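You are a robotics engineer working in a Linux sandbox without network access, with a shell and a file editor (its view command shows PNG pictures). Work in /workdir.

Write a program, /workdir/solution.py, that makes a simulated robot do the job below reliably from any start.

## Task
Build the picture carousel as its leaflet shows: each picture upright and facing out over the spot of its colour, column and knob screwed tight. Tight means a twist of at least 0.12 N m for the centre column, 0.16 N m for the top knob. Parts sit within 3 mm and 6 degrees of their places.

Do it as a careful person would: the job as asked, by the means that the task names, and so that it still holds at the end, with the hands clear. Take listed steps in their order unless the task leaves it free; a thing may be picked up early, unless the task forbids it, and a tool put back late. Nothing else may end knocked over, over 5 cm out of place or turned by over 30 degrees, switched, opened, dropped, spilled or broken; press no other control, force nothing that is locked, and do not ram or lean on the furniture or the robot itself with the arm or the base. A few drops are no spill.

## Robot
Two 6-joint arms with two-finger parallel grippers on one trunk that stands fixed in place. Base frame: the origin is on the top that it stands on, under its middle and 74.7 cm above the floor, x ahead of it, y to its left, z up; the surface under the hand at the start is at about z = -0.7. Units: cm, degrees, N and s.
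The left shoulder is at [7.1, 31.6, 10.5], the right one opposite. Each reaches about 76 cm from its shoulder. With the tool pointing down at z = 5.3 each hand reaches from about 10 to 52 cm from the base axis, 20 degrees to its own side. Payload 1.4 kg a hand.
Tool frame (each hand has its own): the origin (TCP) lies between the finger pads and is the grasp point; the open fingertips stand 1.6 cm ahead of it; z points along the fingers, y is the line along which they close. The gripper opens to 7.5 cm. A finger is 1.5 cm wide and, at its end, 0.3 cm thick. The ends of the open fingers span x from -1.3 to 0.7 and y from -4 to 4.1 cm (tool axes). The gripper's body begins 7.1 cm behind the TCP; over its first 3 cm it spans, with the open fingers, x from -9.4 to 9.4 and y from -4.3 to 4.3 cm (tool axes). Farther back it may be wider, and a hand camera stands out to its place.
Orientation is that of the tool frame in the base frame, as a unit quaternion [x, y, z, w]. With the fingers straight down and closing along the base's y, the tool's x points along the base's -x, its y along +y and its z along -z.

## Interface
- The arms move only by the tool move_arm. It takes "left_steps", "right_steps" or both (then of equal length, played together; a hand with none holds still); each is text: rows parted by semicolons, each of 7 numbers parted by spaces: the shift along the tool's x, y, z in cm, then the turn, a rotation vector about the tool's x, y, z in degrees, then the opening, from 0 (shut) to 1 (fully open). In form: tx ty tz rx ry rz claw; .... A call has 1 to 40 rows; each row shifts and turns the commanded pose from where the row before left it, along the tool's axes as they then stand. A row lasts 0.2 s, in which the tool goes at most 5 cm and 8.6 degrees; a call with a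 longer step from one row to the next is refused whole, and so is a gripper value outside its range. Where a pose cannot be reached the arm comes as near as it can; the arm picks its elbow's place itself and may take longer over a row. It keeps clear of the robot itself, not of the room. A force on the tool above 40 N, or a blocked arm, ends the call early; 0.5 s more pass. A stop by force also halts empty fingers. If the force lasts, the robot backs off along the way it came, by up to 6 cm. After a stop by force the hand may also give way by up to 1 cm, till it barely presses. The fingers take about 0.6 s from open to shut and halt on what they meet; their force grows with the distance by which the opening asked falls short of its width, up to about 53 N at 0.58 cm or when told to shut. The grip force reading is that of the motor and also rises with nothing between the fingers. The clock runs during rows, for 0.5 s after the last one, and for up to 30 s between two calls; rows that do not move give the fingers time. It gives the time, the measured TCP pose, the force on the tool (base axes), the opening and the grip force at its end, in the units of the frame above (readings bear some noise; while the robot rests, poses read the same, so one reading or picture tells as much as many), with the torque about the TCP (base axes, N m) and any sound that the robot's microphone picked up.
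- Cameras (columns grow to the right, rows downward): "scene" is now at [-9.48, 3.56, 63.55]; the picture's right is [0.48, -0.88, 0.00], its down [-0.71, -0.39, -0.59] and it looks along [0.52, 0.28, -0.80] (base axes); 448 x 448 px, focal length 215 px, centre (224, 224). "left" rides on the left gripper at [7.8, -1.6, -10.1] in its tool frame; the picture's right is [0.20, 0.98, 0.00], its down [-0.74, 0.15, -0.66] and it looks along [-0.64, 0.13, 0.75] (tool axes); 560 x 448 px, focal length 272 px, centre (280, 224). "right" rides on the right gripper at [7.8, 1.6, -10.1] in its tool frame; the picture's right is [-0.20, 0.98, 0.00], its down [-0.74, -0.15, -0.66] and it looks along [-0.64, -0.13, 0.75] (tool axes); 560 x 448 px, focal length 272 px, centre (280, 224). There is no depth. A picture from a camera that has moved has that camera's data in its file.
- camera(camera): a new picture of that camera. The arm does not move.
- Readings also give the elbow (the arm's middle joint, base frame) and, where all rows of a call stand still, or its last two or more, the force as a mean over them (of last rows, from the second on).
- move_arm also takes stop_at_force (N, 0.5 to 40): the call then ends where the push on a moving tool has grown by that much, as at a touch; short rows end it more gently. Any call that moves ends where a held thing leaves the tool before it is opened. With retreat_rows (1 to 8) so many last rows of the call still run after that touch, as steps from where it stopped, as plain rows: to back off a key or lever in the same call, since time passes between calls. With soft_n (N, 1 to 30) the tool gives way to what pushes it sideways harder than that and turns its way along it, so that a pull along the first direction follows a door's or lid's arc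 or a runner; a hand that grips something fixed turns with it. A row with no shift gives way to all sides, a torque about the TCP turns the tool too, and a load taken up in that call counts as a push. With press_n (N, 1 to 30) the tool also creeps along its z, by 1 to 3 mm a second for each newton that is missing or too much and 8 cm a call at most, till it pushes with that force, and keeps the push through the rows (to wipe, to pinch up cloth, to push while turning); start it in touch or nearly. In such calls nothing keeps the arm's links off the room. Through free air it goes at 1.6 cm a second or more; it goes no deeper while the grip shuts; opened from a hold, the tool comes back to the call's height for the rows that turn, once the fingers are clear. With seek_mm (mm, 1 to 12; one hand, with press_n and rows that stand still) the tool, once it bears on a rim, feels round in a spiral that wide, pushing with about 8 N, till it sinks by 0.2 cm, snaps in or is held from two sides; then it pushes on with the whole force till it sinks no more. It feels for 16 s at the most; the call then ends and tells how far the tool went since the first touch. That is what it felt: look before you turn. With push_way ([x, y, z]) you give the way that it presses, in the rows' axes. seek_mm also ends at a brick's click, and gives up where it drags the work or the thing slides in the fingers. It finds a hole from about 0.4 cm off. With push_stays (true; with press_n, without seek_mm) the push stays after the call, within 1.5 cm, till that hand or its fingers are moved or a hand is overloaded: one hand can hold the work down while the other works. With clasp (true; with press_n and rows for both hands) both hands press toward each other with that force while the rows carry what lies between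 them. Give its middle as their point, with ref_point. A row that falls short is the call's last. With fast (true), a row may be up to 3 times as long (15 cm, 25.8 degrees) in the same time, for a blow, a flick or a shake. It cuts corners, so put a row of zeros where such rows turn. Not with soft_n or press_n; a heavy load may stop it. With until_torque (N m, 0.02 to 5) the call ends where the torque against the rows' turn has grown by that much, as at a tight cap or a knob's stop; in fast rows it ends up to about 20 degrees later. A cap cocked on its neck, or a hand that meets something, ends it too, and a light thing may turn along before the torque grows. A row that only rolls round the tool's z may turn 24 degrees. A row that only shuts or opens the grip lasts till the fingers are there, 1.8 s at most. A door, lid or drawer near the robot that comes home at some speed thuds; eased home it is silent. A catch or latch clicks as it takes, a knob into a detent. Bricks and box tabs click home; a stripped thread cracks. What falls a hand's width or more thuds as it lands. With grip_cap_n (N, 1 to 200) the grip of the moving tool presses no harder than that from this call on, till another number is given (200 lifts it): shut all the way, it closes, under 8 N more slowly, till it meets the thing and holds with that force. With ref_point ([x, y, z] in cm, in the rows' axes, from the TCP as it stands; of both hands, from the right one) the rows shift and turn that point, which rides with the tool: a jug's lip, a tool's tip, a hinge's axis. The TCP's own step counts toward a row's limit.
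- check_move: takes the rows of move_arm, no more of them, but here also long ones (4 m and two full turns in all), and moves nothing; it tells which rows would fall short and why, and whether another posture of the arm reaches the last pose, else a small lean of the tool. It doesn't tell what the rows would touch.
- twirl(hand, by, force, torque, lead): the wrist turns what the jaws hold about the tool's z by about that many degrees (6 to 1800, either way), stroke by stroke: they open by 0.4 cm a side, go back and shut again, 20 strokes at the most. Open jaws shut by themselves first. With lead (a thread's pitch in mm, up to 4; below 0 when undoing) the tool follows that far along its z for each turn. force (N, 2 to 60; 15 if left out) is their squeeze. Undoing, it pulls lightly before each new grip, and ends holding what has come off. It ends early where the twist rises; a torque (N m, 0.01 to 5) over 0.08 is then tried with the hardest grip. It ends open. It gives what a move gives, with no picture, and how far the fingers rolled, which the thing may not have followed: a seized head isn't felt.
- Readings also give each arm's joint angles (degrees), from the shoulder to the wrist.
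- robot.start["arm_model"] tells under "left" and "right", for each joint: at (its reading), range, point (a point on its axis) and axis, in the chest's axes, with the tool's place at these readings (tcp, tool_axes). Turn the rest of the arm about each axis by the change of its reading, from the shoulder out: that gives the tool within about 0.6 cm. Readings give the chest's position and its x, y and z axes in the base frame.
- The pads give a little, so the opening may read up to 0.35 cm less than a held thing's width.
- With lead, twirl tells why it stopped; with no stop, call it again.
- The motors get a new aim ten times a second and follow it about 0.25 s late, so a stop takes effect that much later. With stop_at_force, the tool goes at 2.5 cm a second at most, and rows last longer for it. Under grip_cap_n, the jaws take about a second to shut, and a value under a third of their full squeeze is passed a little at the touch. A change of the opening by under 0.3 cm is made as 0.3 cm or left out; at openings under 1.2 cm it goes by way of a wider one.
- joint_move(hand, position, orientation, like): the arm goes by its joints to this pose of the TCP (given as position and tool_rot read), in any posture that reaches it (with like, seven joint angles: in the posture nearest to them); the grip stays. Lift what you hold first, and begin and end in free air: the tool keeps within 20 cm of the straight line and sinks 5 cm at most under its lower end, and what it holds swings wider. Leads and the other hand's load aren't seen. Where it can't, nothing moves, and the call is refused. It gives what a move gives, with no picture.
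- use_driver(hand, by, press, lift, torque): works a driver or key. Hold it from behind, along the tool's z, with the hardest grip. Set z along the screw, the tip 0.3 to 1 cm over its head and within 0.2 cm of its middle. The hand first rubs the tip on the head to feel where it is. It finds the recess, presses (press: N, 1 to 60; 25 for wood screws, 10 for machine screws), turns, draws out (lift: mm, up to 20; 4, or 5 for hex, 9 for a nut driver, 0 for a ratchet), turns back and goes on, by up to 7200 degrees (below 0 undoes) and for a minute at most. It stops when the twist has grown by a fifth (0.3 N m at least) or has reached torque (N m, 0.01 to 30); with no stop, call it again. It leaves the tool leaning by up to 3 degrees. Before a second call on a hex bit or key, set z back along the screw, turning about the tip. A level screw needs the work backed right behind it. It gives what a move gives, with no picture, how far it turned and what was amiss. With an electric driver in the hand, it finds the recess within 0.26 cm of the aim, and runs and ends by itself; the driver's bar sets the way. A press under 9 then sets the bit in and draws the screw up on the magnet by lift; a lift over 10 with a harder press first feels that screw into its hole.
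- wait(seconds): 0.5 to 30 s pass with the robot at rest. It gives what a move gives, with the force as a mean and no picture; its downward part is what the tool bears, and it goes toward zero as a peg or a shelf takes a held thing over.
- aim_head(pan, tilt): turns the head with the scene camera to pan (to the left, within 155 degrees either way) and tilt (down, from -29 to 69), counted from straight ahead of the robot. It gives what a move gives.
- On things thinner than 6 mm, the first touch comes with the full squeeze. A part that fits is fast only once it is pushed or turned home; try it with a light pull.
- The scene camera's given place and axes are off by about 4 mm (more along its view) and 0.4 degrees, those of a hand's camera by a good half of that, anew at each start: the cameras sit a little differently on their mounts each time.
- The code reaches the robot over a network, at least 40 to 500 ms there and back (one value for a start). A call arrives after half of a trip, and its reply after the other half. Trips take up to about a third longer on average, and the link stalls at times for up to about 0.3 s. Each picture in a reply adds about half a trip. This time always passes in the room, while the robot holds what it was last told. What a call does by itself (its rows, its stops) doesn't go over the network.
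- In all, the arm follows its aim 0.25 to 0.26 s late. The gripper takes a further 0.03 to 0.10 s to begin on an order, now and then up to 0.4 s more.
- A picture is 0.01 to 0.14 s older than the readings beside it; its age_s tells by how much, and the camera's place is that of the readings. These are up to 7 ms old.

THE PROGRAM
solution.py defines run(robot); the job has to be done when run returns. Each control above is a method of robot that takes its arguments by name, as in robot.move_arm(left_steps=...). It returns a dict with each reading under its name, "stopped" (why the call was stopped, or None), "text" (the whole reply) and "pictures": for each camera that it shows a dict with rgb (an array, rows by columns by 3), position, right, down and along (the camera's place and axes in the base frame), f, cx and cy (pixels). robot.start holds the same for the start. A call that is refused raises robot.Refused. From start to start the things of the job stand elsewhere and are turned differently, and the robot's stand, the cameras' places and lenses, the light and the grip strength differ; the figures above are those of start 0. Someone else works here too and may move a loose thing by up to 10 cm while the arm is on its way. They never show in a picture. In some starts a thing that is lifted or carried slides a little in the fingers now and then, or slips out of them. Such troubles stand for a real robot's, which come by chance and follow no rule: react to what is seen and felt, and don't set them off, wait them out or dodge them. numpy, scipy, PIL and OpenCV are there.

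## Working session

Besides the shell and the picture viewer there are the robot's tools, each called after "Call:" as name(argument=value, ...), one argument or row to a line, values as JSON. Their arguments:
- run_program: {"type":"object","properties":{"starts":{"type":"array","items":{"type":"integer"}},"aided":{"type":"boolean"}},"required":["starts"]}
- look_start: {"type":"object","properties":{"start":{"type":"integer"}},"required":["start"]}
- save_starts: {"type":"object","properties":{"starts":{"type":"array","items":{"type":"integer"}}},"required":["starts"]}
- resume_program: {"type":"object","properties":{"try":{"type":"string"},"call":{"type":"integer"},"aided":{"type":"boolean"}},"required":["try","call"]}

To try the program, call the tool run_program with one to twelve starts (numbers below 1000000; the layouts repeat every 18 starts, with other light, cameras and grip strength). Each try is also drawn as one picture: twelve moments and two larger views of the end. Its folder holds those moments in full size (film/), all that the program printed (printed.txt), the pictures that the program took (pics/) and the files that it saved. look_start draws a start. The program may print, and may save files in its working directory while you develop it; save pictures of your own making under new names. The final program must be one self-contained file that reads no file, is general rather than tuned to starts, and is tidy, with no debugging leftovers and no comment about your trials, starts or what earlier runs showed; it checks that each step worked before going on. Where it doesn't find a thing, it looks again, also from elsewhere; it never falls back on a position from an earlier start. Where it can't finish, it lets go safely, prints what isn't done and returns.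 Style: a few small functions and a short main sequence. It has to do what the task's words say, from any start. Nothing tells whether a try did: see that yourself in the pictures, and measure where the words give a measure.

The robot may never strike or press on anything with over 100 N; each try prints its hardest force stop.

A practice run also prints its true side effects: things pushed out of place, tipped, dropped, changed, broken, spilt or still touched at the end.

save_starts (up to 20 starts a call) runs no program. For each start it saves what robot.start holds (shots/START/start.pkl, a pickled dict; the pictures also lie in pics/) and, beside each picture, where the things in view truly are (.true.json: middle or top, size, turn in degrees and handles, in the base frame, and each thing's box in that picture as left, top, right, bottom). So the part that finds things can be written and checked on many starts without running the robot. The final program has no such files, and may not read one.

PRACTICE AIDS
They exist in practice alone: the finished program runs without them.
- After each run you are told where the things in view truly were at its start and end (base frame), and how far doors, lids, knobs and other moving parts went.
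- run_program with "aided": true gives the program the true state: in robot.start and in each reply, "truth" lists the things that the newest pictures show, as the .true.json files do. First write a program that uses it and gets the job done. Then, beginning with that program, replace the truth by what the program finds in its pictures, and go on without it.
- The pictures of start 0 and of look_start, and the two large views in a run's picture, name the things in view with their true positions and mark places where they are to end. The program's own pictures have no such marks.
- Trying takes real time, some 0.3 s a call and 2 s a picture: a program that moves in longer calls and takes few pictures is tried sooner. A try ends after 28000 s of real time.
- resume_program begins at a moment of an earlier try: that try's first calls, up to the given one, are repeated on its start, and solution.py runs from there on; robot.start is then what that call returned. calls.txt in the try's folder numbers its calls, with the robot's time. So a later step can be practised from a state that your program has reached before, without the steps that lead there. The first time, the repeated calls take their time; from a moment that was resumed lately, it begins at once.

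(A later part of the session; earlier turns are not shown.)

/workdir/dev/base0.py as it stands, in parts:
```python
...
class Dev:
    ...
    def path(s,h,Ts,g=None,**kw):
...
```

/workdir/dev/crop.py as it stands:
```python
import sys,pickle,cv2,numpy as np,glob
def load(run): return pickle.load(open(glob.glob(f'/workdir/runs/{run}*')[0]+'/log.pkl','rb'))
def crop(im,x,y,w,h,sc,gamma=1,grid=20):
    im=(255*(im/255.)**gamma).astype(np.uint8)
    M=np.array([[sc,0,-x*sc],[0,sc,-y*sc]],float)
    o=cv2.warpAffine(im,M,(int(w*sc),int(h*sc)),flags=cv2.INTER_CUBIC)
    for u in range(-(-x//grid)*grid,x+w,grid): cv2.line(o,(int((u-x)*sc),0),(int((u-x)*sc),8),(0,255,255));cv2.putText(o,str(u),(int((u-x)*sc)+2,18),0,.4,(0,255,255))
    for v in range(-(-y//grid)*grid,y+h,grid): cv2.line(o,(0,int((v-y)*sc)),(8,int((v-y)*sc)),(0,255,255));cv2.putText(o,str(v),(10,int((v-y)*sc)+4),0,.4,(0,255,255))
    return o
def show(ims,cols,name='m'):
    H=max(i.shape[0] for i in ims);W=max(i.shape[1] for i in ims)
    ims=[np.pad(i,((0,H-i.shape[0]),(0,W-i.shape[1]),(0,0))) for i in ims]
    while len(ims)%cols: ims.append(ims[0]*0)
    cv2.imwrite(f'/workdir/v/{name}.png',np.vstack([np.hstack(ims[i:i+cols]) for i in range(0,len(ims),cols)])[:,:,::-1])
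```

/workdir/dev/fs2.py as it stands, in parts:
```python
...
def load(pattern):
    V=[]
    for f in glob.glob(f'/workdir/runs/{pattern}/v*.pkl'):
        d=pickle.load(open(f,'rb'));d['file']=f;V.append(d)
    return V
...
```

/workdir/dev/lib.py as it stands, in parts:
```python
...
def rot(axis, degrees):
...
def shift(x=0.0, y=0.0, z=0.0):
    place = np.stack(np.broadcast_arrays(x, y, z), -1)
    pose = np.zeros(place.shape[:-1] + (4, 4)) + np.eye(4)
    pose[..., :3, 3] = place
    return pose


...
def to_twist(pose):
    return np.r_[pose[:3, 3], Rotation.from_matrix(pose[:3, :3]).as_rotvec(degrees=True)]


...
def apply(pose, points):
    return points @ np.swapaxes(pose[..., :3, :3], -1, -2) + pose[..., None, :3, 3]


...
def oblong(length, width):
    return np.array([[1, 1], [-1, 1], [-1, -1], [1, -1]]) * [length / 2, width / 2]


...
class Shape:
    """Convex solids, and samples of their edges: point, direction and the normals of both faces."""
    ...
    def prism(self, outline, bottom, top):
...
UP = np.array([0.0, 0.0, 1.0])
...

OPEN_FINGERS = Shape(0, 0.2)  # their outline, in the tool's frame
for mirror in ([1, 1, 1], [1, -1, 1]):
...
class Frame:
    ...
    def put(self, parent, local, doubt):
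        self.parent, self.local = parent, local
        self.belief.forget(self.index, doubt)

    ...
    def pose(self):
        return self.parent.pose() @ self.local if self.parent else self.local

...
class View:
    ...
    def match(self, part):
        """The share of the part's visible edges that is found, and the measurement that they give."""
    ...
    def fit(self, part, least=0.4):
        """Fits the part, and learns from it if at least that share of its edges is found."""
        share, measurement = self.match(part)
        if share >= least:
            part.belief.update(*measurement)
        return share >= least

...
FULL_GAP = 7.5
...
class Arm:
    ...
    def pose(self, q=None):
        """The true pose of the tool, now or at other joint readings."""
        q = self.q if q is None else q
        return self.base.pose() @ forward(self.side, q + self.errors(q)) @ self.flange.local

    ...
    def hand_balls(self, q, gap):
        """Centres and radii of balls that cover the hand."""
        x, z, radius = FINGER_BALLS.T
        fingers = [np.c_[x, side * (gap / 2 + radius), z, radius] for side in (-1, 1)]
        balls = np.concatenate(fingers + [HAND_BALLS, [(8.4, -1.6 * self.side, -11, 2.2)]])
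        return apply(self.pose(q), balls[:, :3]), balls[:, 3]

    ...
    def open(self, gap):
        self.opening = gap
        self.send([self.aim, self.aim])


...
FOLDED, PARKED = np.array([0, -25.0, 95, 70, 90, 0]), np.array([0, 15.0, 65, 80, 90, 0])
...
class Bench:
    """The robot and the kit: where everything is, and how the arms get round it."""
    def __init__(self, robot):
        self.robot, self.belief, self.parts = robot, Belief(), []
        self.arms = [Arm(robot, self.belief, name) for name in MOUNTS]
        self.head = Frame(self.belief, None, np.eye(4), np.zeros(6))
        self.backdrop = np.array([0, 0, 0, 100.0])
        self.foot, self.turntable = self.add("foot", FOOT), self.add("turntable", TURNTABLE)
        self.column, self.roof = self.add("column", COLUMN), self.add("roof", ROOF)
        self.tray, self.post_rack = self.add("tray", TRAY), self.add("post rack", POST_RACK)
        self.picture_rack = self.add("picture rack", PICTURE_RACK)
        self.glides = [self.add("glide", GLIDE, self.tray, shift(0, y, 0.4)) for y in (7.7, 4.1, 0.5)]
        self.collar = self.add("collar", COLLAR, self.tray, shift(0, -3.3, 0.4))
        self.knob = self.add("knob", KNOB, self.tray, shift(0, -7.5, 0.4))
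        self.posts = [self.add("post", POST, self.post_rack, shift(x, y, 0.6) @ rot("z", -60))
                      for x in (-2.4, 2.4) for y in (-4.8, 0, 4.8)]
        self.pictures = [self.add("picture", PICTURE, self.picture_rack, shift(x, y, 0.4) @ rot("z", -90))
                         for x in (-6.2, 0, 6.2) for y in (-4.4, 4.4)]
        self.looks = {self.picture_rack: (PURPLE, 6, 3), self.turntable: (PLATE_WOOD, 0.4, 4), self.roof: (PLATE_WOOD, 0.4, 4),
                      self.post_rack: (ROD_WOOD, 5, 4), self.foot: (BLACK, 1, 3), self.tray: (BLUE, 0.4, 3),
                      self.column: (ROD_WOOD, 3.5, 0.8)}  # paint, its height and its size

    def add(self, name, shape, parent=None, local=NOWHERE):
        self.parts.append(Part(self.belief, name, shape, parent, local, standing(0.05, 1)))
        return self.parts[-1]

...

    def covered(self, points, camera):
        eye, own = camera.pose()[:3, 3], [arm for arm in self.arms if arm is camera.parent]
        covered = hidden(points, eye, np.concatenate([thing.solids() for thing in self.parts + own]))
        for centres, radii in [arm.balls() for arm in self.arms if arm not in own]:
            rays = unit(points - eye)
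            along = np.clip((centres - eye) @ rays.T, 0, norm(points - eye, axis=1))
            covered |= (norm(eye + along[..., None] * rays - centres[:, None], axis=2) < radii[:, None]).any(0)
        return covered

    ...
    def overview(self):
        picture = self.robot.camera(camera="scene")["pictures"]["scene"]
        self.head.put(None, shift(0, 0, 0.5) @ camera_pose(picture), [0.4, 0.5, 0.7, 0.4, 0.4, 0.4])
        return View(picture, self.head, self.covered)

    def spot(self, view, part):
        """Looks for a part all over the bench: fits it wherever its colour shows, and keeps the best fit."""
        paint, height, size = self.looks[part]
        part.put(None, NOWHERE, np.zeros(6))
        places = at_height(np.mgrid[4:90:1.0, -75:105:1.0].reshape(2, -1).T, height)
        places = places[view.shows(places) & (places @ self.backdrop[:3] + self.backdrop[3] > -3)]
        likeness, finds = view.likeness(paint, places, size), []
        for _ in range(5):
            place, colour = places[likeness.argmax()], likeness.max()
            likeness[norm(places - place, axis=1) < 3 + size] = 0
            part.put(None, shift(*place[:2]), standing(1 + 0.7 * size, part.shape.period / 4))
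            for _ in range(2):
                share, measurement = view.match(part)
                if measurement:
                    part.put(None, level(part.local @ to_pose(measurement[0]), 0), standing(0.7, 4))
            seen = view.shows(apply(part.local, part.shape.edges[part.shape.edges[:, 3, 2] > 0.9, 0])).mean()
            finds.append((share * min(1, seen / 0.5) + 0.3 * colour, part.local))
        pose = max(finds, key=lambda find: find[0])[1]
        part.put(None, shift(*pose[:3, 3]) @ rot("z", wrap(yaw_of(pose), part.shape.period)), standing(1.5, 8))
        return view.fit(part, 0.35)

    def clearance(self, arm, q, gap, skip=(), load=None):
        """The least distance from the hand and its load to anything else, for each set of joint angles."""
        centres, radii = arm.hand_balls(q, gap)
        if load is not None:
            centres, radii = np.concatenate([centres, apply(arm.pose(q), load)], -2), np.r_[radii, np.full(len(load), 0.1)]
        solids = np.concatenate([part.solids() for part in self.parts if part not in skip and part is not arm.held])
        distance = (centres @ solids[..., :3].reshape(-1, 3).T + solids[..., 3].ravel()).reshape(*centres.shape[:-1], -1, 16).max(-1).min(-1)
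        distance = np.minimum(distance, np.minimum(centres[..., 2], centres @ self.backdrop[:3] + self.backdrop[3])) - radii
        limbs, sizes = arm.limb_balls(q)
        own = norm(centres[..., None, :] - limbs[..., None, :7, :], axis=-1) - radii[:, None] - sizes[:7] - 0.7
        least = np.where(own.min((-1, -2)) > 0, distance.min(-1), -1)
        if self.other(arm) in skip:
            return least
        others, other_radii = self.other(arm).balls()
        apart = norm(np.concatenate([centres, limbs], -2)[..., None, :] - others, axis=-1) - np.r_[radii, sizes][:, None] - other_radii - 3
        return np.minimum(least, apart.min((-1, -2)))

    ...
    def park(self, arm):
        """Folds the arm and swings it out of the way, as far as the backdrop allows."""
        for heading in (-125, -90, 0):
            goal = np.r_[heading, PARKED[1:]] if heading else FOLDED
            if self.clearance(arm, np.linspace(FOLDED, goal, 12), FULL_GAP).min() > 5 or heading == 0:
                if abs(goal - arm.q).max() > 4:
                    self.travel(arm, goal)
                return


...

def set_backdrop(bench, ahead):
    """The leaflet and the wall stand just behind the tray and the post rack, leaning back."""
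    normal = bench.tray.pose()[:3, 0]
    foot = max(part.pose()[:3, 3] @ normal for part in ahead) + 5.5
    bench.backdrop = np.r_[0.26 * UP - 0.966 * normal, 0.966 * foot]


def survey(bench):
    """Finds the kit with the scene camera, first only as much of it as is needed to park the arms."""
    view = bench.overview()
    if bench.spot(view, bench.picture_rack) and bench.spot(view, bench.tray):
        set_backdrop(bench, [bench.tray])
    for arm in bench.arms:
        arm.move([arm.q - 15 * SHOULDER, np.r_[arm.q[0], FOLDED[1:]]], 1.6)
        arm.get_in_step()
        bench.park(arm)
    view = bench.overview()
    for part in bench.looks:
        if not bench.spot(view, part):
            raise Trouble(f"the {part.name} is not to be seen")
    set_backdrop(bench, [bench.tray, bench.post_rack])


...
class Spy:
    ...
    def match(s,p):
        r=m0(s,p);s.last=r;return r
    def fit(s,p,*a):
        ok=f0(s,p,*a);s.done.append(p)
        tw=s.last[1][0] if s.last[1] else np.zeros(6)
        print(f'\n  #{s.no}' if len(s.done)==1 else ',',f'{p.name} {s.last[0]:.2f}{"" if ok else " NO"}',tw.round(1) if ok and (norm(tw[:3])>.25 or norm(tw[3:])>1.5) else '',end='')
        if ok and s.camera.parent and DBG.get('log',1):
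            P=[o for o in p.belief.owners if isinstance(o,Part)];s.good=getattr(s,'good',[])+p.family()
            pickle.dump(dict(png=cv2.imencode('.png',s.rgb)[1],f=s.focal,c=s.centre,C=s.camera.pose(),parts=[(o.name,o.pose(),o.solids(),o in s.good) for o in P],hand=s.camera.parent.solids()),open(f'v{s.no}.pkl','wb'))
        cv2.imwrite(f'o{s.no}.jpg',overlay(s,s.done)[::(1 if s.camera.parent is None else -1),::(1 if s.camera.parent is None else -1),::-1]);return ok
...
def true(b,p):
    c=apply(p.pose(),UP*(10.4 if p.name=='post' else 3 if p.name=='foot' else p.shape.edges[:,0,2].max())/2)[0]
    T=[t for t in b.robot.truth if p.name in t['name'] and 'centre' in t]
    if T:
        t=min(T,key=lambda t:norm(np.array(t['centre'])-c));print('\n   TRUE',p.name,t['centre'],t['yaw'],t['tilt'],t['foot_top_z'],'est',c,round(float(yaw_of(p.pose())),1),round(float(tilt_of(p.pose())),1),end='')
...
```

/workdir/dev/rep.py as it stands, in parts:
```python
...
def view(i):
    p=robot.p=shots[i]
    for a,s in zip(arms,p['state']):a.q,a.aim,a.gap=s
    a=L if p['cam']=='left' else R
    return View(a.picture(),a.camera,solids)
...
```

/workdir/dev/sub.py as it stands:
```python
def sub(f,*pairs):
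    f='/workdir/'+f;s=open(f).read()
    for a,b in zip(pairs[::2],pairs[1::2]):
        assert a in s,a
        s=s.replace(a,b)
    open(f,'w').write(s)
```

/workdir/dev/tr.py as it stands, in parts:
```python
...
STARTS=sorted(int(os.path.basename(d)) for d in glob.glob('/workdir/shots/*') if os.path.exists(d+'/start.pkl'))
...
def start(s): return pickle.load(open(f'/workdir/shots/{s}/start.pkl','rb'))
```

```bash
cd /workdir && cat dev/fake.py dev/tr.py dev/mk.sh; cat runs/020_start10/out.txt | cut -c1-260 | tail -70; ls shots/10 shots/10/pics; python3 -c "
import json,glob
for f in glob.glob('shots/10/pics/*scene*.true.json'):
    d=json.load(open(f))
    for t in (d if isinstance(d,list) else d.get('things',d)): print(t)
"
```

```text
# kinematic stand-in for the robot: perfect arm, every fit succeeds without change
sys.path.insert(0,"/workdir/dev")
from tr import start as _start
class Fake:
    class Refused(Exception):pass
    def __init__(s,n):
        s.start=_start(n);s.r=dict(s.start,text='');s.T={}
        for h in MOUNTS:
            s.T[h]=shift(*s.r[h+'_position']);s.T[h][:3,:3]=Rotation.from_quat(s.r[h+'_tool_rot']).as_matrix()
    def reply(s):
        for h,T in s.T.items():s.r[h+'_position']=T[:3,3];s.r[h+'_tool_rot']=Rotation.from_matrix(T[:3,:3]).as_quat()
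        return dict(s.r)
    def move_arm(s,**k):
        s.r['time']+=.7
        for h in MOUNTS:
            for row in filter(None,k.get(h+'_steps','').split(';')):
                v=np.array(row.split(),float);s.T[h]=s.T[h]@to_pose(v[:6]);s.r[h+'_finger_gap']=v[6]*7.5;s.r['time']+=.2
        return s.reply()
    def joint_move(s,**k):return s.reply()
    def camera(s,camera):
        p=dict(s.start['pictures'][camera])
        if camera in MOUNTS:
            C=s.T[camera]@to_pose(MOUNTS[camera]);p.update(position=C[:3,3],right=C[:3,0],down=C[:3,1],along=C[:3,2],rgb=p['rgb'])
        return {'pictures':{camera:p}}
STICTION[:]=0
_m=View.match
View.match=lambda s,p:_m(s,p) if s.camera.parent is None else (.9,(np.zeros(6),np.zeros((6,6)),p.jacobian(),np.eye(6)))
def grip(arm,part,*a,**k): arm.open(0)
import json,pickle,glob,os,numpy as np
STARTS=sorted(int(os.path.basename(d)) for d in glob.glob('/workdir/shots/*') if os.path.exists(d+'/start.pkl'))
def truth(s):
    T={}
    for s2 in STARTS:
        if s2%18==s%18:
            for c in ['scene','left','right']:
                for t in json.load(open(f'/workdir/shots/{s2}/pics/000_{c}.true.json'))['things']:
                    if 'centre' in t:T[(t['name'],*np.round(t['centre'][:2]))]=t
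    return list(T.values())
def start(s): return pickle.load(open(f'/workdir/shots/{s}/start.pkl','rb'))
cd /workdir/dev; cat ../src/[a-z]_*.py dbg0.py > lib.py
   dip [-0.07 -0.06  0.41  0.6  -0.36 -0.36] F [0.4, -0.7, 5.8] lag [0.2 1.4 0.4 1.1 0.4 0.2]
   shake [-0.07 -0.05  0.41  0.6  -0.22 -0.52] F [0.6, -0.5, 6.9] lag [ 0.2  1.4  0.5 -0.   0.2 -0.1]
  #29 foot 0.71 
   TRUE glide [16.4, -0.6, 1.5] 100.0 1 [0.9, 2.1] est [16.27 -0.73  2.17] 8.5 0.7
   TRUE foot [19.8, -3.1, 0.8] -66.0 0 [-0.7, 2.3] est [19.71 -3.1   1.49] 24.1 0.1
  #30 foot 0.70 , glide 0.90 
   TRUE glide [16.4, -0.6, 1.1] 100.0 0 [0.5, 1.6] est [16.27 -0.69  1.72] 9.2 0.1
PLAN glide t=176.8 call=93 (0.21, 'right', 'pitch', 10, [13.0, 31.0, 89.0, 54.0, 82.0, -41.0], 22)
  #31 tray 0.74 , glide 0.71  [miss 1.5 J16] [miss 0.6 J56]
  #32 tray 0.71 , glide 0.62  [miss 0.2 J56]
  #33 tray 0.67 , glide 0.55   pad h 0.91 part at [-0.03 -0.06] gap 1.24
  #34 glide 0.54 , foot 0.79  [miss 2.7 J146] [miss 2.6 J36] [miss 1.4 J46] [miss 0.2 J6] [miss 1.0 J56]
  #35 glide 0.57 , foot 0.74  [miss 1.3 J356] [miss 0.3 J56]
  #36 glide 0.56 , foot 0.76  [miss 0.6 J56]
   TRUE glide [19.7, -6.8, 2.9] 86.0 2 [2.3, 3.4] est [19.55 -6.92  3.68] -5.1 2.9
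   TRUE foot [19.8, -3.1, 0.8] -66.0 0 [-0.7, 2.3] est [19.73 -3.06  1.49] 24.4 0.1
   hover [ 0.21  0.37  1.95  2.47 -1.59  0.5 ] F [0.3, 0.3, 1.2] lag [0.  0.7 0.6 0.5 0.5 0.3]
   dip [-0.12 -0.15  0.37 -0.57  0.12  0.39] F [-0.8, 0.9, 0.9] lag [-0.   1.4  0.2  0.7  0.7  0.2]
   shake [-0.17 -0.14  0.33 -0.76  0.29  0.36] F [0.0, 0.1, 2.9] lag [-0.   1.2  0.4 -0.1  0.1 -0. ]
  #37 foot 0.79 
   TRUE glide [19.4, -7.3, 1.3] 86.0 1 [0.7, 1.8] est [19.18 -7.34  2.09] -5.3 0.8
   TRUE foot [19.8, -3.1, 0.8] -66.0 0 [-0.7, 2.3] est [19.7  -3.04  1.49] 24.5 0.1
  #38 foot 0.77 , glide 0.92 
   TRUE glide [19.4, -7.3, 1.1] 86.0 0 [0.5, 1.6] est [19.31 -7.29  1.73] -5.7 0.1
SAVE glides call 119 t 218.6

PLAN turntable t=218.6 call=119 (0.01, 'left', 'pitch', 10, [24.0, 2.0, 124.0, 46.0, 88.0, -6.0], 21)
  #39 turntable 0.84  [miss 3.5 J15] [miss 0.4 J6]
  #40 turntable 0.82  [miss 0.7 J45]
  #41 turntable 0.73   pad h 2.67 part at [-0.04  0.11] gap 2.72
  #42 turntable 0.72 
  #43 turntable 0.53 , foot 0.58  [miss 5.7 J136] [miss 2.6 J146] [miss 1.6 J46] [miss 1.7 J156] [miss 0.3 J6]
  #44 turntable 0.71 
  #45 turntable 0.47 , foot 0.50  [miss 0.2 J6]
   TRUE turntable [19.8, -3.2, 5.2] -22.0 1 [2.8, 7.7] est [19.83 -3.22  5.93] -22.3 0.8
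   TRUE foot [19.8, -3.1, 0.8] -66.0 0 [-0.7, 2.3] est [19.79 -3.11  1.49] 24.5 0.1
   hover [ 0.09 -0.11  1.41 -0.6  -0.49 -1.89] F [0.4, 0.4, -0.7] lag [0.4 0.1 0.6 0.7 0.8 0.8]
   dip [-0.02  0.02  0.08  0.96  0.74 -1.78] F [0.1, 1.2, 2.7] lag [0.3 0.9 0.6 0.9 0.5 0.6]
   shake [-0.03 -0.01  0.08  0.78  0.79 -1.71] F [0.2, 0.6, 2.5] lag [0.3 1.  0.6 0.1 0.2 0. ]
   press [-0.09 -0.03  0.02  1.11  0.85 -1.87] F [0.3, -0.7, 6.1] lag [-0.   1.2  1.2 -0.3 -0.1 -0. ]
  #46 foot 0.96 
   TRUE turntable [19.8, -3.1, 3.9] -22.0 0 [1.6, 6.2] est [19.71 -3.16  4.54] -22.3 1.4
   TRUE foot [19.8, -3.1, 0.8] -66.0 0 [-0.7, 2.3] est [19.8  -3.12  1.49] 24.5 0.1
SAVE tt call 143 t 270.4

   twist [  0.04   0.03   0.01   1.12   0.67 -15.52] F [1.1, 1.7, 4.7] lag [ 0.5  1.   0.9  0.9 -0.6 -1.6][-0.18, -0.01, 0.11]

   twist [ -0.03   0.04   0.04   1.29   0.49 -30.59] F [1.8, -2.4, 2.0] lag [ 0.6 -0.6  0.8  1.  -0.7 -1.7][-0.1, -0.01, 0.14]

   twist [ -0.01   0.03   0.01   1.36   0.46 -46.11] F [1.9, -2.1, 2.9] lag [ 0.6 -0.7  0.9  0.9 -0.5 -1.1][-0.12, 0.0, 0.11]

  #47 turntable 0.66 
   TRUE turntable [19.8, -3.1, 3.9] -67.0 0 [1.6, 6.2] est [19.8  -3.13  4.52] -66.7 1.2
   TRUE foot [19.8, -3.1, 0.8] -66.0 0 [-0.7, 2.3] est [19.79 -3.12  1.49] 24.5 0.1
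  #48 foot 0.80 
   TRUE turntable [19.8, -3.1, 3.9] -67.0 0 [1.6, 6.1] est [19.77 -3.15  4.52] -66.8 0.1
SAVE tt2 call 151 t 280.9

PLAN column t=280.9 call=151 NoneTraceback (most recent call last):
  File "solution.py", line 1102, in run
    try:f(robot)
        ~^^^^^^^
  File "solution.py", line 1141, in run
    arm,seat=bring(b,b.column,t,shift(0,0,4.0)@spin,.5,[.12,.12,1,2,2,20])
             ~~~~~^^^^^^^^^^^^^^^^^^^^^^^^^^^^^^^^^^^^^^^^^^^^^^^^^^^^^^^^
  File "solution.py", line 1108, in bring
    _,arm,grasp,i=plan(b,p,base.pose()@seats,depth)
    ^^^^^^^^^^^^^
TypeError: cannot unpack non-iterable NoneType object

shots/10:
pics
start.pkl

shots/10/pics:
000_left.json
000_left.png
000_left.true.json
000_right.json
000_right.png
000_right.true.json
000_scene.json
000_scene.png
000_scene.true.json
{'name': 'carousel foot', 'centre': [19.8, -3.1, 0.8], 'size': [12.0, 12.0, 3.0], 'yaw': -66.0, 'tilt': 0, 'foot_top_z': [-0.7, 2.3], 'box': [237, 245, 276, 284]}
{'name': 'nylon glide', 'centre': [45.4, -14.7, 0.3], 'size': [1.4, 1.4, 1.1], 'yaw': 86.0, 'tilt': 0, 'foot_top_z': [-0.3, 0.8]}
{'name': 'nylon glide', 'centre': [45.1, -18.3, 0.3], 'size': [1.4, 1.4, 1.1], 'yaw': 86.0, 'tilt': 0, 'foot_top_z': [-0.3, 0.8]}
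{'name': 'nylon glide', 'centre': [44.9, -21.9, 0.3], 'size': [1.4, 1.4, 1.1], 'yaw': 86.0, 'tilt': 0, 'foot_top_z': [-0.3, 0.8]}
{'name': 'turntable', 'centre': [29.0, 19.2, 1.6], 'size': [16.6, 14.4, 4.5], 'yaw': 13.0, 'tilt': 0, 'foot_top_z': [-0.7, 3.8], 'box': [172, 208, 215, 251]}
{'name': 'grooved post', 'centre': [44.7, 22.1, 5.1], 'size': [1.9, 2.2, 10.4], 'yaw': -60.0, 'tilt': 0, 'foot_top_z': [-0.1, 10.3], 'box': [192, 173, 200, 194]}
{'name': 'grooved post', 'centre': [44.6, 17.3, 5.1], 'size': [1.9, 2.2, 10.4], 'yaw': -60.0, 'tilt': 0, 'foot_top_z': [-0.1, 10.3], 'box': [205, 175, 212, 196]}
{'name': 'grooved post', 'centre': [44.6, 12.5, 5.1], 'size': [1.9, 2.2, 10.4], 'yaw': -60.0, 'tilt': 0, 'foot_top_z': [-0.1, 10.3], 'box': [219, 177, 225, 198]}
{'name': 'grooved post', 'centre': [49.5, 22.0, 5.1], 'size': [1.9, 2.2, 10.4], 'yaw': -60.0, 'tilt': 0, 'foot_top_z': [-0.1, 10.3], 'box': [196, 164, 203, 185]}
{'name': 'grooved post', 'centre': [49.4, 17.2, 5.1], 'size': [1.9, 2.2, 10.4], 'yaw': -60.0, 'tilt': 0, 'foot_top_z': [-0.1, 10.3], 'box': [208, 166, 215, 187]}
{'name': 'grooved post', 'centre': [49.4, 12.4, 5.1], 'size': [1.9, 2.2, 10.4], 'yaw': -60.0, 'tilt': 0, 'foot_top_z': [-0.1, 10.3], 'box': [222, 168, 228, 189]}
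{'name': 'small red picture', 'centre': [31.2, -27.0, 4.0], 'size': [5.6, 0.3, 8.6], 'yaw': -90.0, 'tilt': 0, 'foot_top_z': [-0.3, 8.3], 'box': [325, 230, 354, 246]}
{'name': 'small yellow picture', 'centre': [25.1, -18.2, 4.0], 'size': [5.6, 0.3, 8.6], 'yaw': -90.0, 'tilt': 0, 'foot_top_z': [-0.3, 8.3], 'box': [297, 243, 324, 258]}
{'name': 'small green picture', 'centre': [37.5, -18.3, 4.0], 'size': [5.6, 0.3, 8.6], 'yaw': -90.0, 'tilt': 0, 'foot_top_z': [-0.3, 8.3], 'box': [297, 209, 322, 226]}
{'name': 'small blue picture', 'centre': [25.0, -27.0, 4.0], 'size': [5.6, 0.3, 8.6], 'yaw': -90.0, 'tilt': 0, 'foot_top_z': [-0.3, 8.3], 'box': [326, 248, 357, 263]}
{'name': 'small orange picture', 'centre': [37.4, -27.1, 4.0], 'size': [5.6, 0.3, 8.6], 'yaw': -90.0, 'tilt': 0, 'foot_top_z': [-0.3, 8.3], 'box': [324, 214, 351, 230]}
```

View /workdir/start0/pics/000_scene.png

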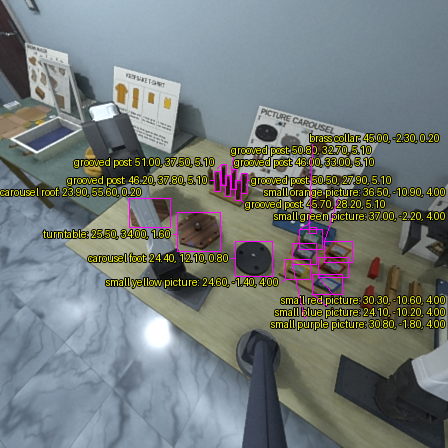

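```bash
cd /workdir && cat > /tmp/a.py <<'E'
import sys,json;sys.path.insert(0,'dev')
from tr import *
for L in range(18):
    T={}
    for s in STARTS:
        if s%18==L:
            for c in ['scene','left','right']:
                for t in json.load(open(f'shots/{s}/pics/000_{c}.true.json'))['things']:
                    T.setdefault(t['name'],{})[tuple(np.round(t.get('centre',t.get('middle',t.get('top',[0,0,0])))[:2]))]=t
    def c(n):
        v=[t.get('centre',t.get('middle')) for k in T if n in k for t in T[k].values()]
        return np.mean(v,0)[:2].round(1).tolist() if v else None
    if L==0: print(list(T))
    lf=[t for k in T if 'leaf' in k for t in T[k].values()]
    print(L,'col',c('column'),'posts',c('post'),'glide',c('glide'),'pics',c('picture'),'foot',c('foot'),'tt',c('turnt'),'roof',c('roof'),'leaf',[(t.get('middle',t.get('centre')),t.get('yaw')) for t in lf][:1])
E
python3 /tmp/a.py
```

```text
['carousel foot', 'turntable', 'grooved post', 'small red picture', 'small yellow picture', 'small green picture', 'small blue picture', 'small orange picture', 'small purple picture', 'carousel roof', 'brass collar', 'centre column']
0 col [49.7, 43.0] posts [48.4, 32.8] glide None pics [30.6, -6.2] foot [24.4, 12.1] tt [25.5, 34.0] roof [23.9, 55.6] leaf []
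1 col None posts [49.7, 26.2] glide [44.4, -9.7] pics [29.8, -11.8] foot [35.1, 10.1] tt [30.6, 32.6] roof None leaf []
2 col None posts [40.9, 35.9] glide None pics [23.0, -3.1] foot [23.8, 17.2] tt [24.8, 35.8] roof [27.8, 59.2] leaf []
3 col None posts [45.6, 31.0] glide [43.5, -7.7] pics [29.1, -8.7] foot [18.8, 9.0] tt [30.2, 31.3] roof [28.3, 53.7] leaf []
4 col [51.4, 61.1] posts [46.5, 50.8] glide None pics [28.8, 11.8] foot [27.7, 29.6] tt [19.8, 51.2] roof [14.7, 73.6] leaf []
5 col None posts [42.5, 22.2] glide [42.0, -11.4] pics [27.6, -18.0] foot [25.9, -0.1] tt [22.0, 24.7] roof None leaf []
6 col None posts [47.3, 26.8] glide [43.5, -11.6] pics [28.5, -12.7] foot [38.7, 10.0] tt [22.9, 31.0] roof None leaf []
7 col None posts [46.6, 14.9] glide [40.7, -14.0] pics [26.5, -23.9] foot [23.2, -2.4] tt [24.8, 19.0] roof None leaf []
8 col None posts [42.3, 29.3] glide [37.7, -11.0] pics [23.9, -8.6] foot [23.1, 11.8] tt [26.2, 34.6] roof [25.8, 59.2] leaf []
9 col None posts [70.7, 36.4] glide [47.8, 9.4] pics [33.4, 15.3] foot [49.2, 28.6] tt [36.5, 43.7] roof [65.9, 72.7] leaf []
10 col None posts [47.0, 17.3] glide [45.1, -18.3] pics [31.2, -23.5] foot [19.8, -3.1] tt [29.0, 19.2] roof None leaf []
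11 col [46.8, 70.1] posts [44.5, 58.3] glide None pics [30.4, 17.8] foot [33.2, 38.9] tt [12.8, 53.4] roof [16.9, 77.5] leaf []
12 col [34.1, 72.0] posts [40.2, 58.7] glide None pics [27.5, 18.8] foot [22.2, 39.3] tt [11.0, 60.6] roof [28.4, 84.5] leaf []
13 col None posts [49.3, 26.2] glide [46.5, -12.2] pics [31.1, -13.6] foot [28.6, 7.5] tt [29.5, 27.1] roof None leaf []
14 col None posts [44.7, 1.5] glide [46.8, -34.6] pics [33.7, -38.6] foot [22.2, -20.5] tt [22.1, -0.3] roof None leaf []
15 col None posts [41.5, 29.6] glide None pics [24.7, -9.8] foot [16.0, 11.7] tt [25.6, 30.6] roof [12.3, 52.9] leaf []
16 col None posts [42.1, 18.0] glide [43.5, -17.6] pics [30.8, -24.2] foot [26.0, -6.4] tt [16.8, 14.5] roof None leaf []
17 col None posts [46.3, 16.2] glide [44.7, -22.2] pics [30.2, -24.4] foot [33.2, -4.3] tt [14.8, 14.6] roof None leaf []
```

```bash
cd /workdir && cat > /tmp/a.py <<'E'
import sys,json,cv2;sys.path.insert(0,'dev')
from tr import *
ims=[]
for s in [0,1,2,3,4,5,6,7,8,9,10,11,48,13,14,33,16,17]:
    im=cv2.imread(f'shots/{s}/pics/000_scene.png')[20:300,40:400].copy();cv2.putText(im,str(s),(5,20),0,.7,(0,255,255),2);ims.append(im)
ims+= [ims[0]*0]*2
cv2.imwrite('v/m.png',np.vstack([np.hstack(ims[i:i+5]) for i in range(0,20,5)]))
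E
python3 /tmp/a.py
```

```text
(no output)
```

View /workdir/v/m.png

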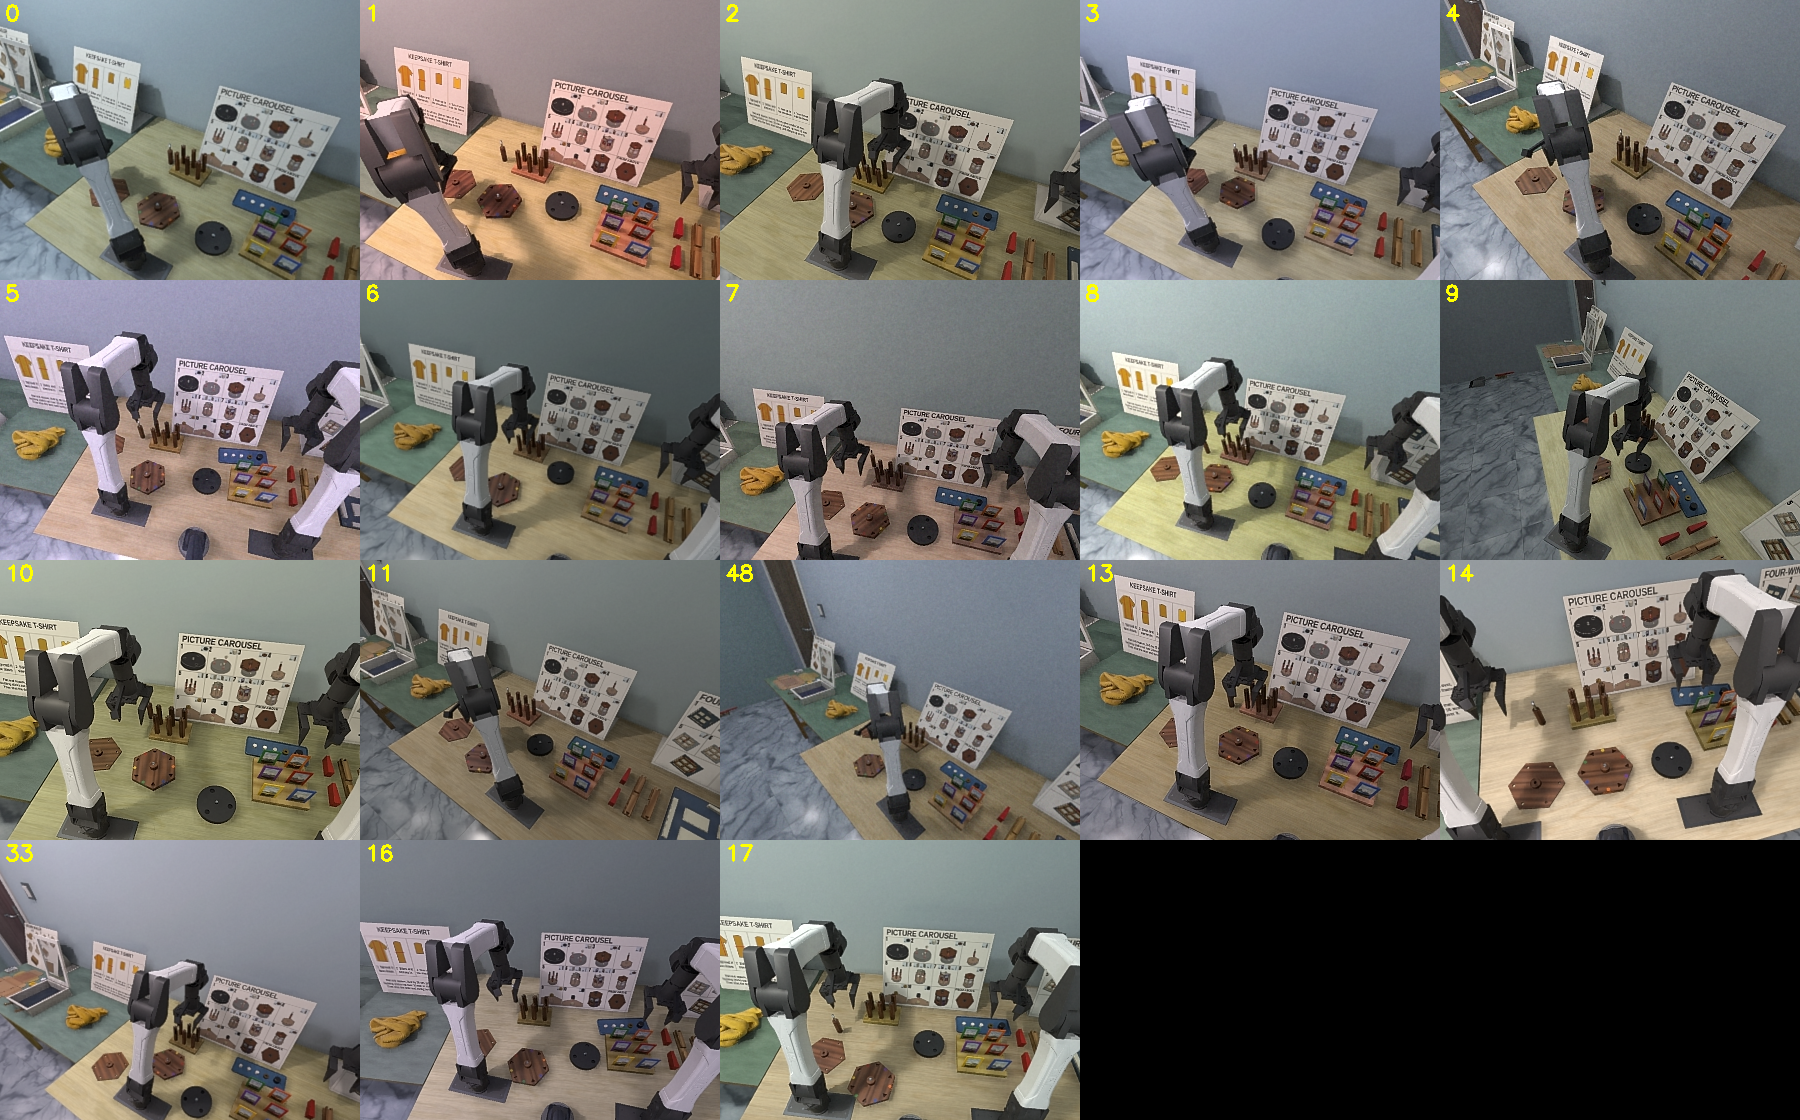

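```bash
cd /workdir && cat dev/sv.py; cat > /tmp/a.py <<'E'
import json,numpy as np
from scipy.optimize import least_squares
c=json.load(open('runs/020_start10/pics/010_scene.json'));print(c)
E
python3 /tmp/a.py; ls runs/020_start10 | head -80 | tr '\n' ' '
```

```text
from lib import *
from tr import *
from crop import show
class Rb:
    def camera(self,camera): return self.start
ims=[]
for s in STARTS[int(sys.argv[1])::2]:
    r=Rb();r.start=start(s);b=Bench(r);v=b.overview();T=truth(s);line=f'{s:2d}';t0=time.time()
    for p in b.looks:
        finds,ok=b.spot(v,p)
        key={'picture rack':'picture','post rack':'post','tray':'glide'}.get(p.name,p.name);c=[t['centre'][:2] for t in T if key in t['name']]
        if p is b.tray:e=min([norm(np.array(x)-b.glides[0].pose()[:2,3]) for x in c],default=-1)
        else:e=norm(np.mean(c,0)-p.pose()[:2,3]) if c else -1
        sc=max(f[0] for f in finds);o=max([f[0] for f in finds if norm(f[1][:2,3]-p.local[:2,3])>2.5],default=0)
        line+=f' | {p.name[:4]} {sc:.2f}/{o:.2f} {e:4.1f}{"*" if e>2 else " "}'
        if not ok:p.put(None,NOWHERE,np.zeros(6))
    print(line,round(time.time()-t0));cv2.imwrite(f'/workdir/v/sv{s}.png',overlay(v,list(b.looks),2)[180:700,140:800,::-1])
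{'position': [-8.94, 1.33, 63.24], 'right': [0.1851, -0.9827, 0.0], 'down': [-0.8145, -0.1534, -0.5595], 'along': [0.5498, 0.1036, -0.8288], 'f': 217.5, 'cx': 224.0, 'cy': 224.0, 'age_s': 0.095}
cal.pkl calls.txt film film.png glides.pkl o0.jpg o1.jpg o10.jpg o11.jpg o12.jpg o13.jpg o14.jpg o15.jpg o16.jpg o17.jpg o18.jpg o19.jpg o2.jpg o20.jpg o21.jpg o22.jpg o23.jpg o24.jpg o25.jpg o26.jpg o27.jpg o28.jpg o29.jpg o3.jpg o30.jpg o31.jpg o32.jpg o33.jpg o34.jpg o35.jpg o36.jpg o37.jpg o38.jpg o39.jpg o4.jpg o40.jpg o41.jpg o42.jpg o43.jpg o44.jpg o45.jpg o46.jpg o47.jpg o48.jpg o5.jpg o6.jpg o7.jpg o8.jpg o9.jpg out.txt pics printed.txt solution.py tt.pkl tt2.pkl v10.pkl v11.pkl v12.pkl v13.pkl v14.pkl v15.pkl v16.pkl v17.pkl v18.pkl v19.pkl v2.pkl v20.pkl v21.pkl v22.pkl v23.pkl v24.pkl v25.pkl v26.pkl v27.pkl v28.pkl 
```

```bash
cd /workdir && cat > /tmp/a.py <<'E'
import json,numpy as np
from scipy.optimize import least_squares
c=json.load(open('runs/020_start10/pics/010_scene.json'))
R=np.array([c['right'],c['down'],c['along']]);p=np.array(c['position'])+[0,0,.7]
px=np.array([(657,159),(1036,196),(956,457),(640,421)])/3+[0,40]
def f(x):
    cx,cy,yaw,w,h,d,z0=x
    P=np.array([(d,w/2,h),(d,-w/2,h),(0,-w/2,z0),(0,w/2,z0)]);a=np.radians(yaw)
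    P=P@np.array([[np.cos(a),np.sin(a),0],[-np.sin(a),np.cos(a),0],[0,0,1]])+[cx,cy,0]
    Q=(P-p)@R.T
    return np.r_[(Q[:,:2]/Q[:,2:]*c['f']+224-px).ravel(),(z0-.3)*3]
r=least_squares(f,[60,0,0,40,26,7,0]);print(r.x.round(2),r.fun.round(1))
E
python3 /tmp/a.py
```

```text
[54.24 -3.41  0.68 41.89 27.01 14.4   0.3 ] [-0.2  0.7 -0.  -0.7 -0.   0.6  0.2 -0.6 -0. ]
```

```bash
cd /workdir/dev && cat > /tmp/s.py <<'E'
from sub import sub
sub('src/c_parts.py','OPEN_FINGERS = Shape','LEAFLET = Shape(360, 1.0).prism(oblong(0.4, 42), 0.3, 30)\n\nOPEN_FINGERS = Shape',"0.85)\n\nLEAFLET","0.85)\nLEAFLET")
sub('src/f_cell.py','''        self.backdrop = np.array([0, 0, 0, 100.0])
''','''        self.leaflet = self.add("leaflet", LEAFLET, None, shift(100))
''',
'(places @ self.backdrop[:3] + self.backdrop[3] > -3)','(self.before_leaflet(places) > -8)',
'centres @ self.backdrop[:3] + self.backdrop[3]','self.before_leaflet(centres) + 10',
'''    def covered(self''','''    def before_leaflet(self, points):
        """How far the points lie before the leaflet's plane, near which the wall and other leaflets stand."""
        return -apply(inv(self.leaflet.pose()), points)[..., 0]

    def covered(self''',
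'''            if self.clearance(arm, np.linspace(FOLDED, goal, 12), FULL_GAP).min() > 5 or heading == 0:''',
'''            if self.before_leaflet(arm.hand_balls(np.linspace(FOLDED, goal, 12), FULL_GAP)[0]).min() > 12 or heading == 0:''',
'as far as the backdrop allows','as far as the wall allows',
'''def set_backdrop(bench, ahead):
    """The leaflet and the wall stand just behind the tray and the post rack, leaning back."""
    normal = bench.tray.pose()[:3, 0]
    foot = max(part.pose()[:3, 3] @ normal for part in ahead) + 5.5
    bench.backdrop = np.r_[0.26 * UP - 0.966 * normal, 0.966 * foot]
''','''def find_leaflet(bench, view):
    """The leaflet stands behind the tray, leaning back."""
    bench.leaflet.put(None, bench.tray.pose() @ shift(10, 18) @ rot("y", 27), [4, 5, 2, 2, 2, 3])
    return view.fit(bench.leaflet)
''','set_backdrop(bench, [bench.tray])','find_leaflet(bench, view)','    set_backdrop(bench, [bench.tray, bench.post_rack])','    find_leaflet(bench, view)')
E
PYTHONPATH=. python3 /tmp/s.py; sh mk.sh; cat > sv2.py <<'E'
from lib import *
from tr import *
class Rb:
    def camera(self,camera): return self.start
for s in STARTS[int(sys.argv[1])::2]:
    r=Rb();r.start=start(s);b=Bench(r);v=b.overview()
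    ok=b.spot(v,b.picture_rack),b.spot(v,b.tray)
    k=find_leaflet(b,v);sh=v.match(b.leaflet)[0]
    L=b.leaflet.pose()@rot('y',-27)
    print(s,ok,k,round(sh,2),to_twist(inv(b.tray.pose())@L),to_twist(L),[round(b.before_leaflet(a.hand_balls(np.linspace(FOLDED,np.r_[-125,PARKED[1:]],12),7.5)[0]).min()) for a in b.arms])
E
export OMP_NUM_THREADS=1; python3 sv2.py 0 > /tmp/0.txt & python3 sv2.py 1 > /tmp/1.txt; wait; cat /tmp/0.txt /tmp/1.txt | sort -n | sed 's/np.True_/T/g'
```

```text
0 (T, T) True 0.89 [ 9.19 11.32  0.73 -0.56  4.2  -5.56] [54.09 11.84  0.73 -0.63  4.18 -3.65] [34, 29]
1 (T, T) True 0.89 [ 8.87 18.61  0.27 -0.81  2.32 -2.72] [54.29  6.13  0.27 -0.71  2.34 -7.67] [35, 27]
2 (T, T) True 0.91 [ 5.85 17.51  0.92  0.68  1.63 -0.22] [45.39 13.59  0.92  0.71  1.61 -2.14] [25, 23]
3 (T, T) True 0.89 [ 5.63 20.52  0.34 -0.9   3.12  4.37] [51.66 11.42  0.34 -0.7   3.16 -2.97] [31, 28]
4 (T, T) True 0.91 [10.33 12.27  0.56 -0.28  3.67 -7.25] [51.93 30.16  0.56 -0.39  3.65 -3.93] [31, 26]
5 (T, T) True 0.9 [ 8.15 13.64  1.48  1.48  4.42 -4.6 ] [48.41  1.08  1.49  1.17  4.5   3.17] [25, 29]
6 (T, T) True 0.87 [ 7.46 22.78  0.44 -0.21  3.87 -0.06] [52.64  5.87  0.44 -0.    3.87 -6.24] [34, 27]
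7 (T, T) True 0.82 [ 8.9  12.98  0.41 -1.8   1.05 -1.18] [ 50.61  -6.2    0.41  -1.71   1.18 -10.42] [35, 23]
8 (T, T) True 0.87 [ 7.77 22.73 -0.06 -2.31 -2.13 -0.13] [49.28 10.18 -0.06 -2.47 -1.95 -8.95] [30, 19]
9 (T, T) True 0.89 [ 5.31 23.34  0.17 -0.42  2.77  6.81] [ 63.65  16.99   0.17   0.74   2.76 -40.29] [40, -2]
10 (T, T) True 0.88 [ 8.45 20.56  0.11 -1.75  2.46 -0.34] [54.28 -2.65  0.11 -1.67  2.52 -4.38] [35, 29]
11 (T, np.False_) False 0.31 [10. 18.  0. -0.  0.  0.] [ 74.86 -11.18   0.    -0.     0.   -37.27] [64, 24]
13 (T, T) True 0.88 [ 6.73 23.15  0.35 -0.84  1.95  0.27] [54.58  6.68  0.35 -0.73  1.99 -6.19] [35, 28]
14 (T, T) True 0.83 [ 6.26 21.38 -0.01 -2.78 -0.66  2.44] [ 53.78 -18.15  -0.01  -2.81  -0.55  -2.02] [34, 30]
16 (T, T) True 0.9 [10.92 16.06  0.54  1.22  2.93 -6.6 ] [51.4  -3.12  0.54  0.82  3.06  8.84] [24, 34]
17 (T, T) True 0.87 [ 7.93 22.43  0.72  0.93  4.05 -0.02] [52.61 -3.82  0.72  0.91  4.05  0.26] [30, 31]
18 (T, T) True 0.85 [ 9.73 11.5   0.3  -0.62  2.19 -5.95] [53.73 12.93  0.3  -0.64  2.17 -4.83] [33, 28]
19 (T, T) True 0.84 [ 8.9  18.64  0.3  -0.91  2.03 -3.26] [54.71  5.17  0.3  -0.81  2.06 -8.74] [36, 26]
20 (T, T) True 0.89 [ 7.08 17.52  0.2  -2.09  0.28 -5.42] [47.27 14.13  0.2  -2.09  0.31 -7.85] [28, 18]
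21 (T, T) True 0.86 [ 6.23 20.73  0.22 -1.58 -0.75  1.91] [52.15 12.15  0.22 -1.63 -0.65 -5.25] [32, 25]
22 (T, T) True 0.9 [11.   12.29 -0.01 -0.73  1.69 -7.99] [51.64 30.02 -0.01 -0.79  1.66 -4.56] [30, 25]
23 (T, T) True 0.86 [ 9.9  13.63  0.07 -1.08  2.73 -9.65] [49.79  1.62  0.07 -1.28  2.64 -1.13] [29, 27]
24 (T, T) True 0.82 [ 7.92 23.08  0.64 -1.52 -0.68 -3.05] [53.02  6.55  0.64 -1.55 -0.62 -8.18] [34, 24]
25 (T, T) True 0.84 [ 9.08 13.03  0.18 -2.2   1.15 -1.9 ] [ 51.05  -6.28   0.18  -2.11   1.31 -10.68] [36, 23]
26 (T, T) True 0.91 [ 7.92 22.73 -0.18 -1.85 -0.43  0.37] [48.1   9.46 -0.18 -1.88 -0.3  -8.11] [29, 19]
27 (T, T) True 0.91 [ 5.1  23.2   0.35 -0.41  2.58  6.92] [ 63.06  16.68   0.35   0.67   2.58 -40.3 ] [40, -2]
28 (T, T) True 0.89 [ 8.61 20.64  0.1  -2.23  0.86 -1.01] [55.31 -2.63  0.1  -2.2   0.95 -5.63] [37, 29]
29 (T, T) True 0.9 [ 9.06 19.67  0.69 -0.17  3.51 -2.66] [51.23 39.07  0.7  -0.29  3.49  1.3 ] [30, 31]
31 (T, T) True 0.88 [ 6.58 23.19  0.39 -0.67  2.54  0.94] [54.96  5.25  0.39 -0.5   2.57 -6.48] [36, 28]
32 (T, T) True 0.84 [ 5.47 21.9   0.79 -2.6  -0.43  3.  ] [ 53.66 -16.99   0.79  -2.62  -0.32  -1.92] [33, 30]
33 (T, T) True 0.87 [ 7.55 13.42  0.56 -1.31  2.03 -5.29] [47.82  7.52  0.56 -1.32  2.02 -5.33] [29, 22]
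34 (T, T) True 0.91 [10.73 16.15  0.67  1.5   3.45 -6.31] [49.96 -3.45  0.67  1.05  3.6   8.16] [23, 32]
35 (T, T) True 0.83 [ 9.62 22.75 -0.5  -2.17  1.32 -5.64] [53.41 -3.73 -0.5  -2.17  1.31 -5.11] [35, 28]
48 (T, T) True 0.87 [ 7.1  19.17  0.72 -0.77  1.46  1.22] [48.34 44.68  0.72 -0.78  1.45  2.44] [27, 29]
51 (T, T) True 0.74 [ 6.64 13.34  0.81 -1.2  -1.18 -2.46] [46.18  7.13  0.81 -1.21 -1.18 -3.08] [26, 21]
```

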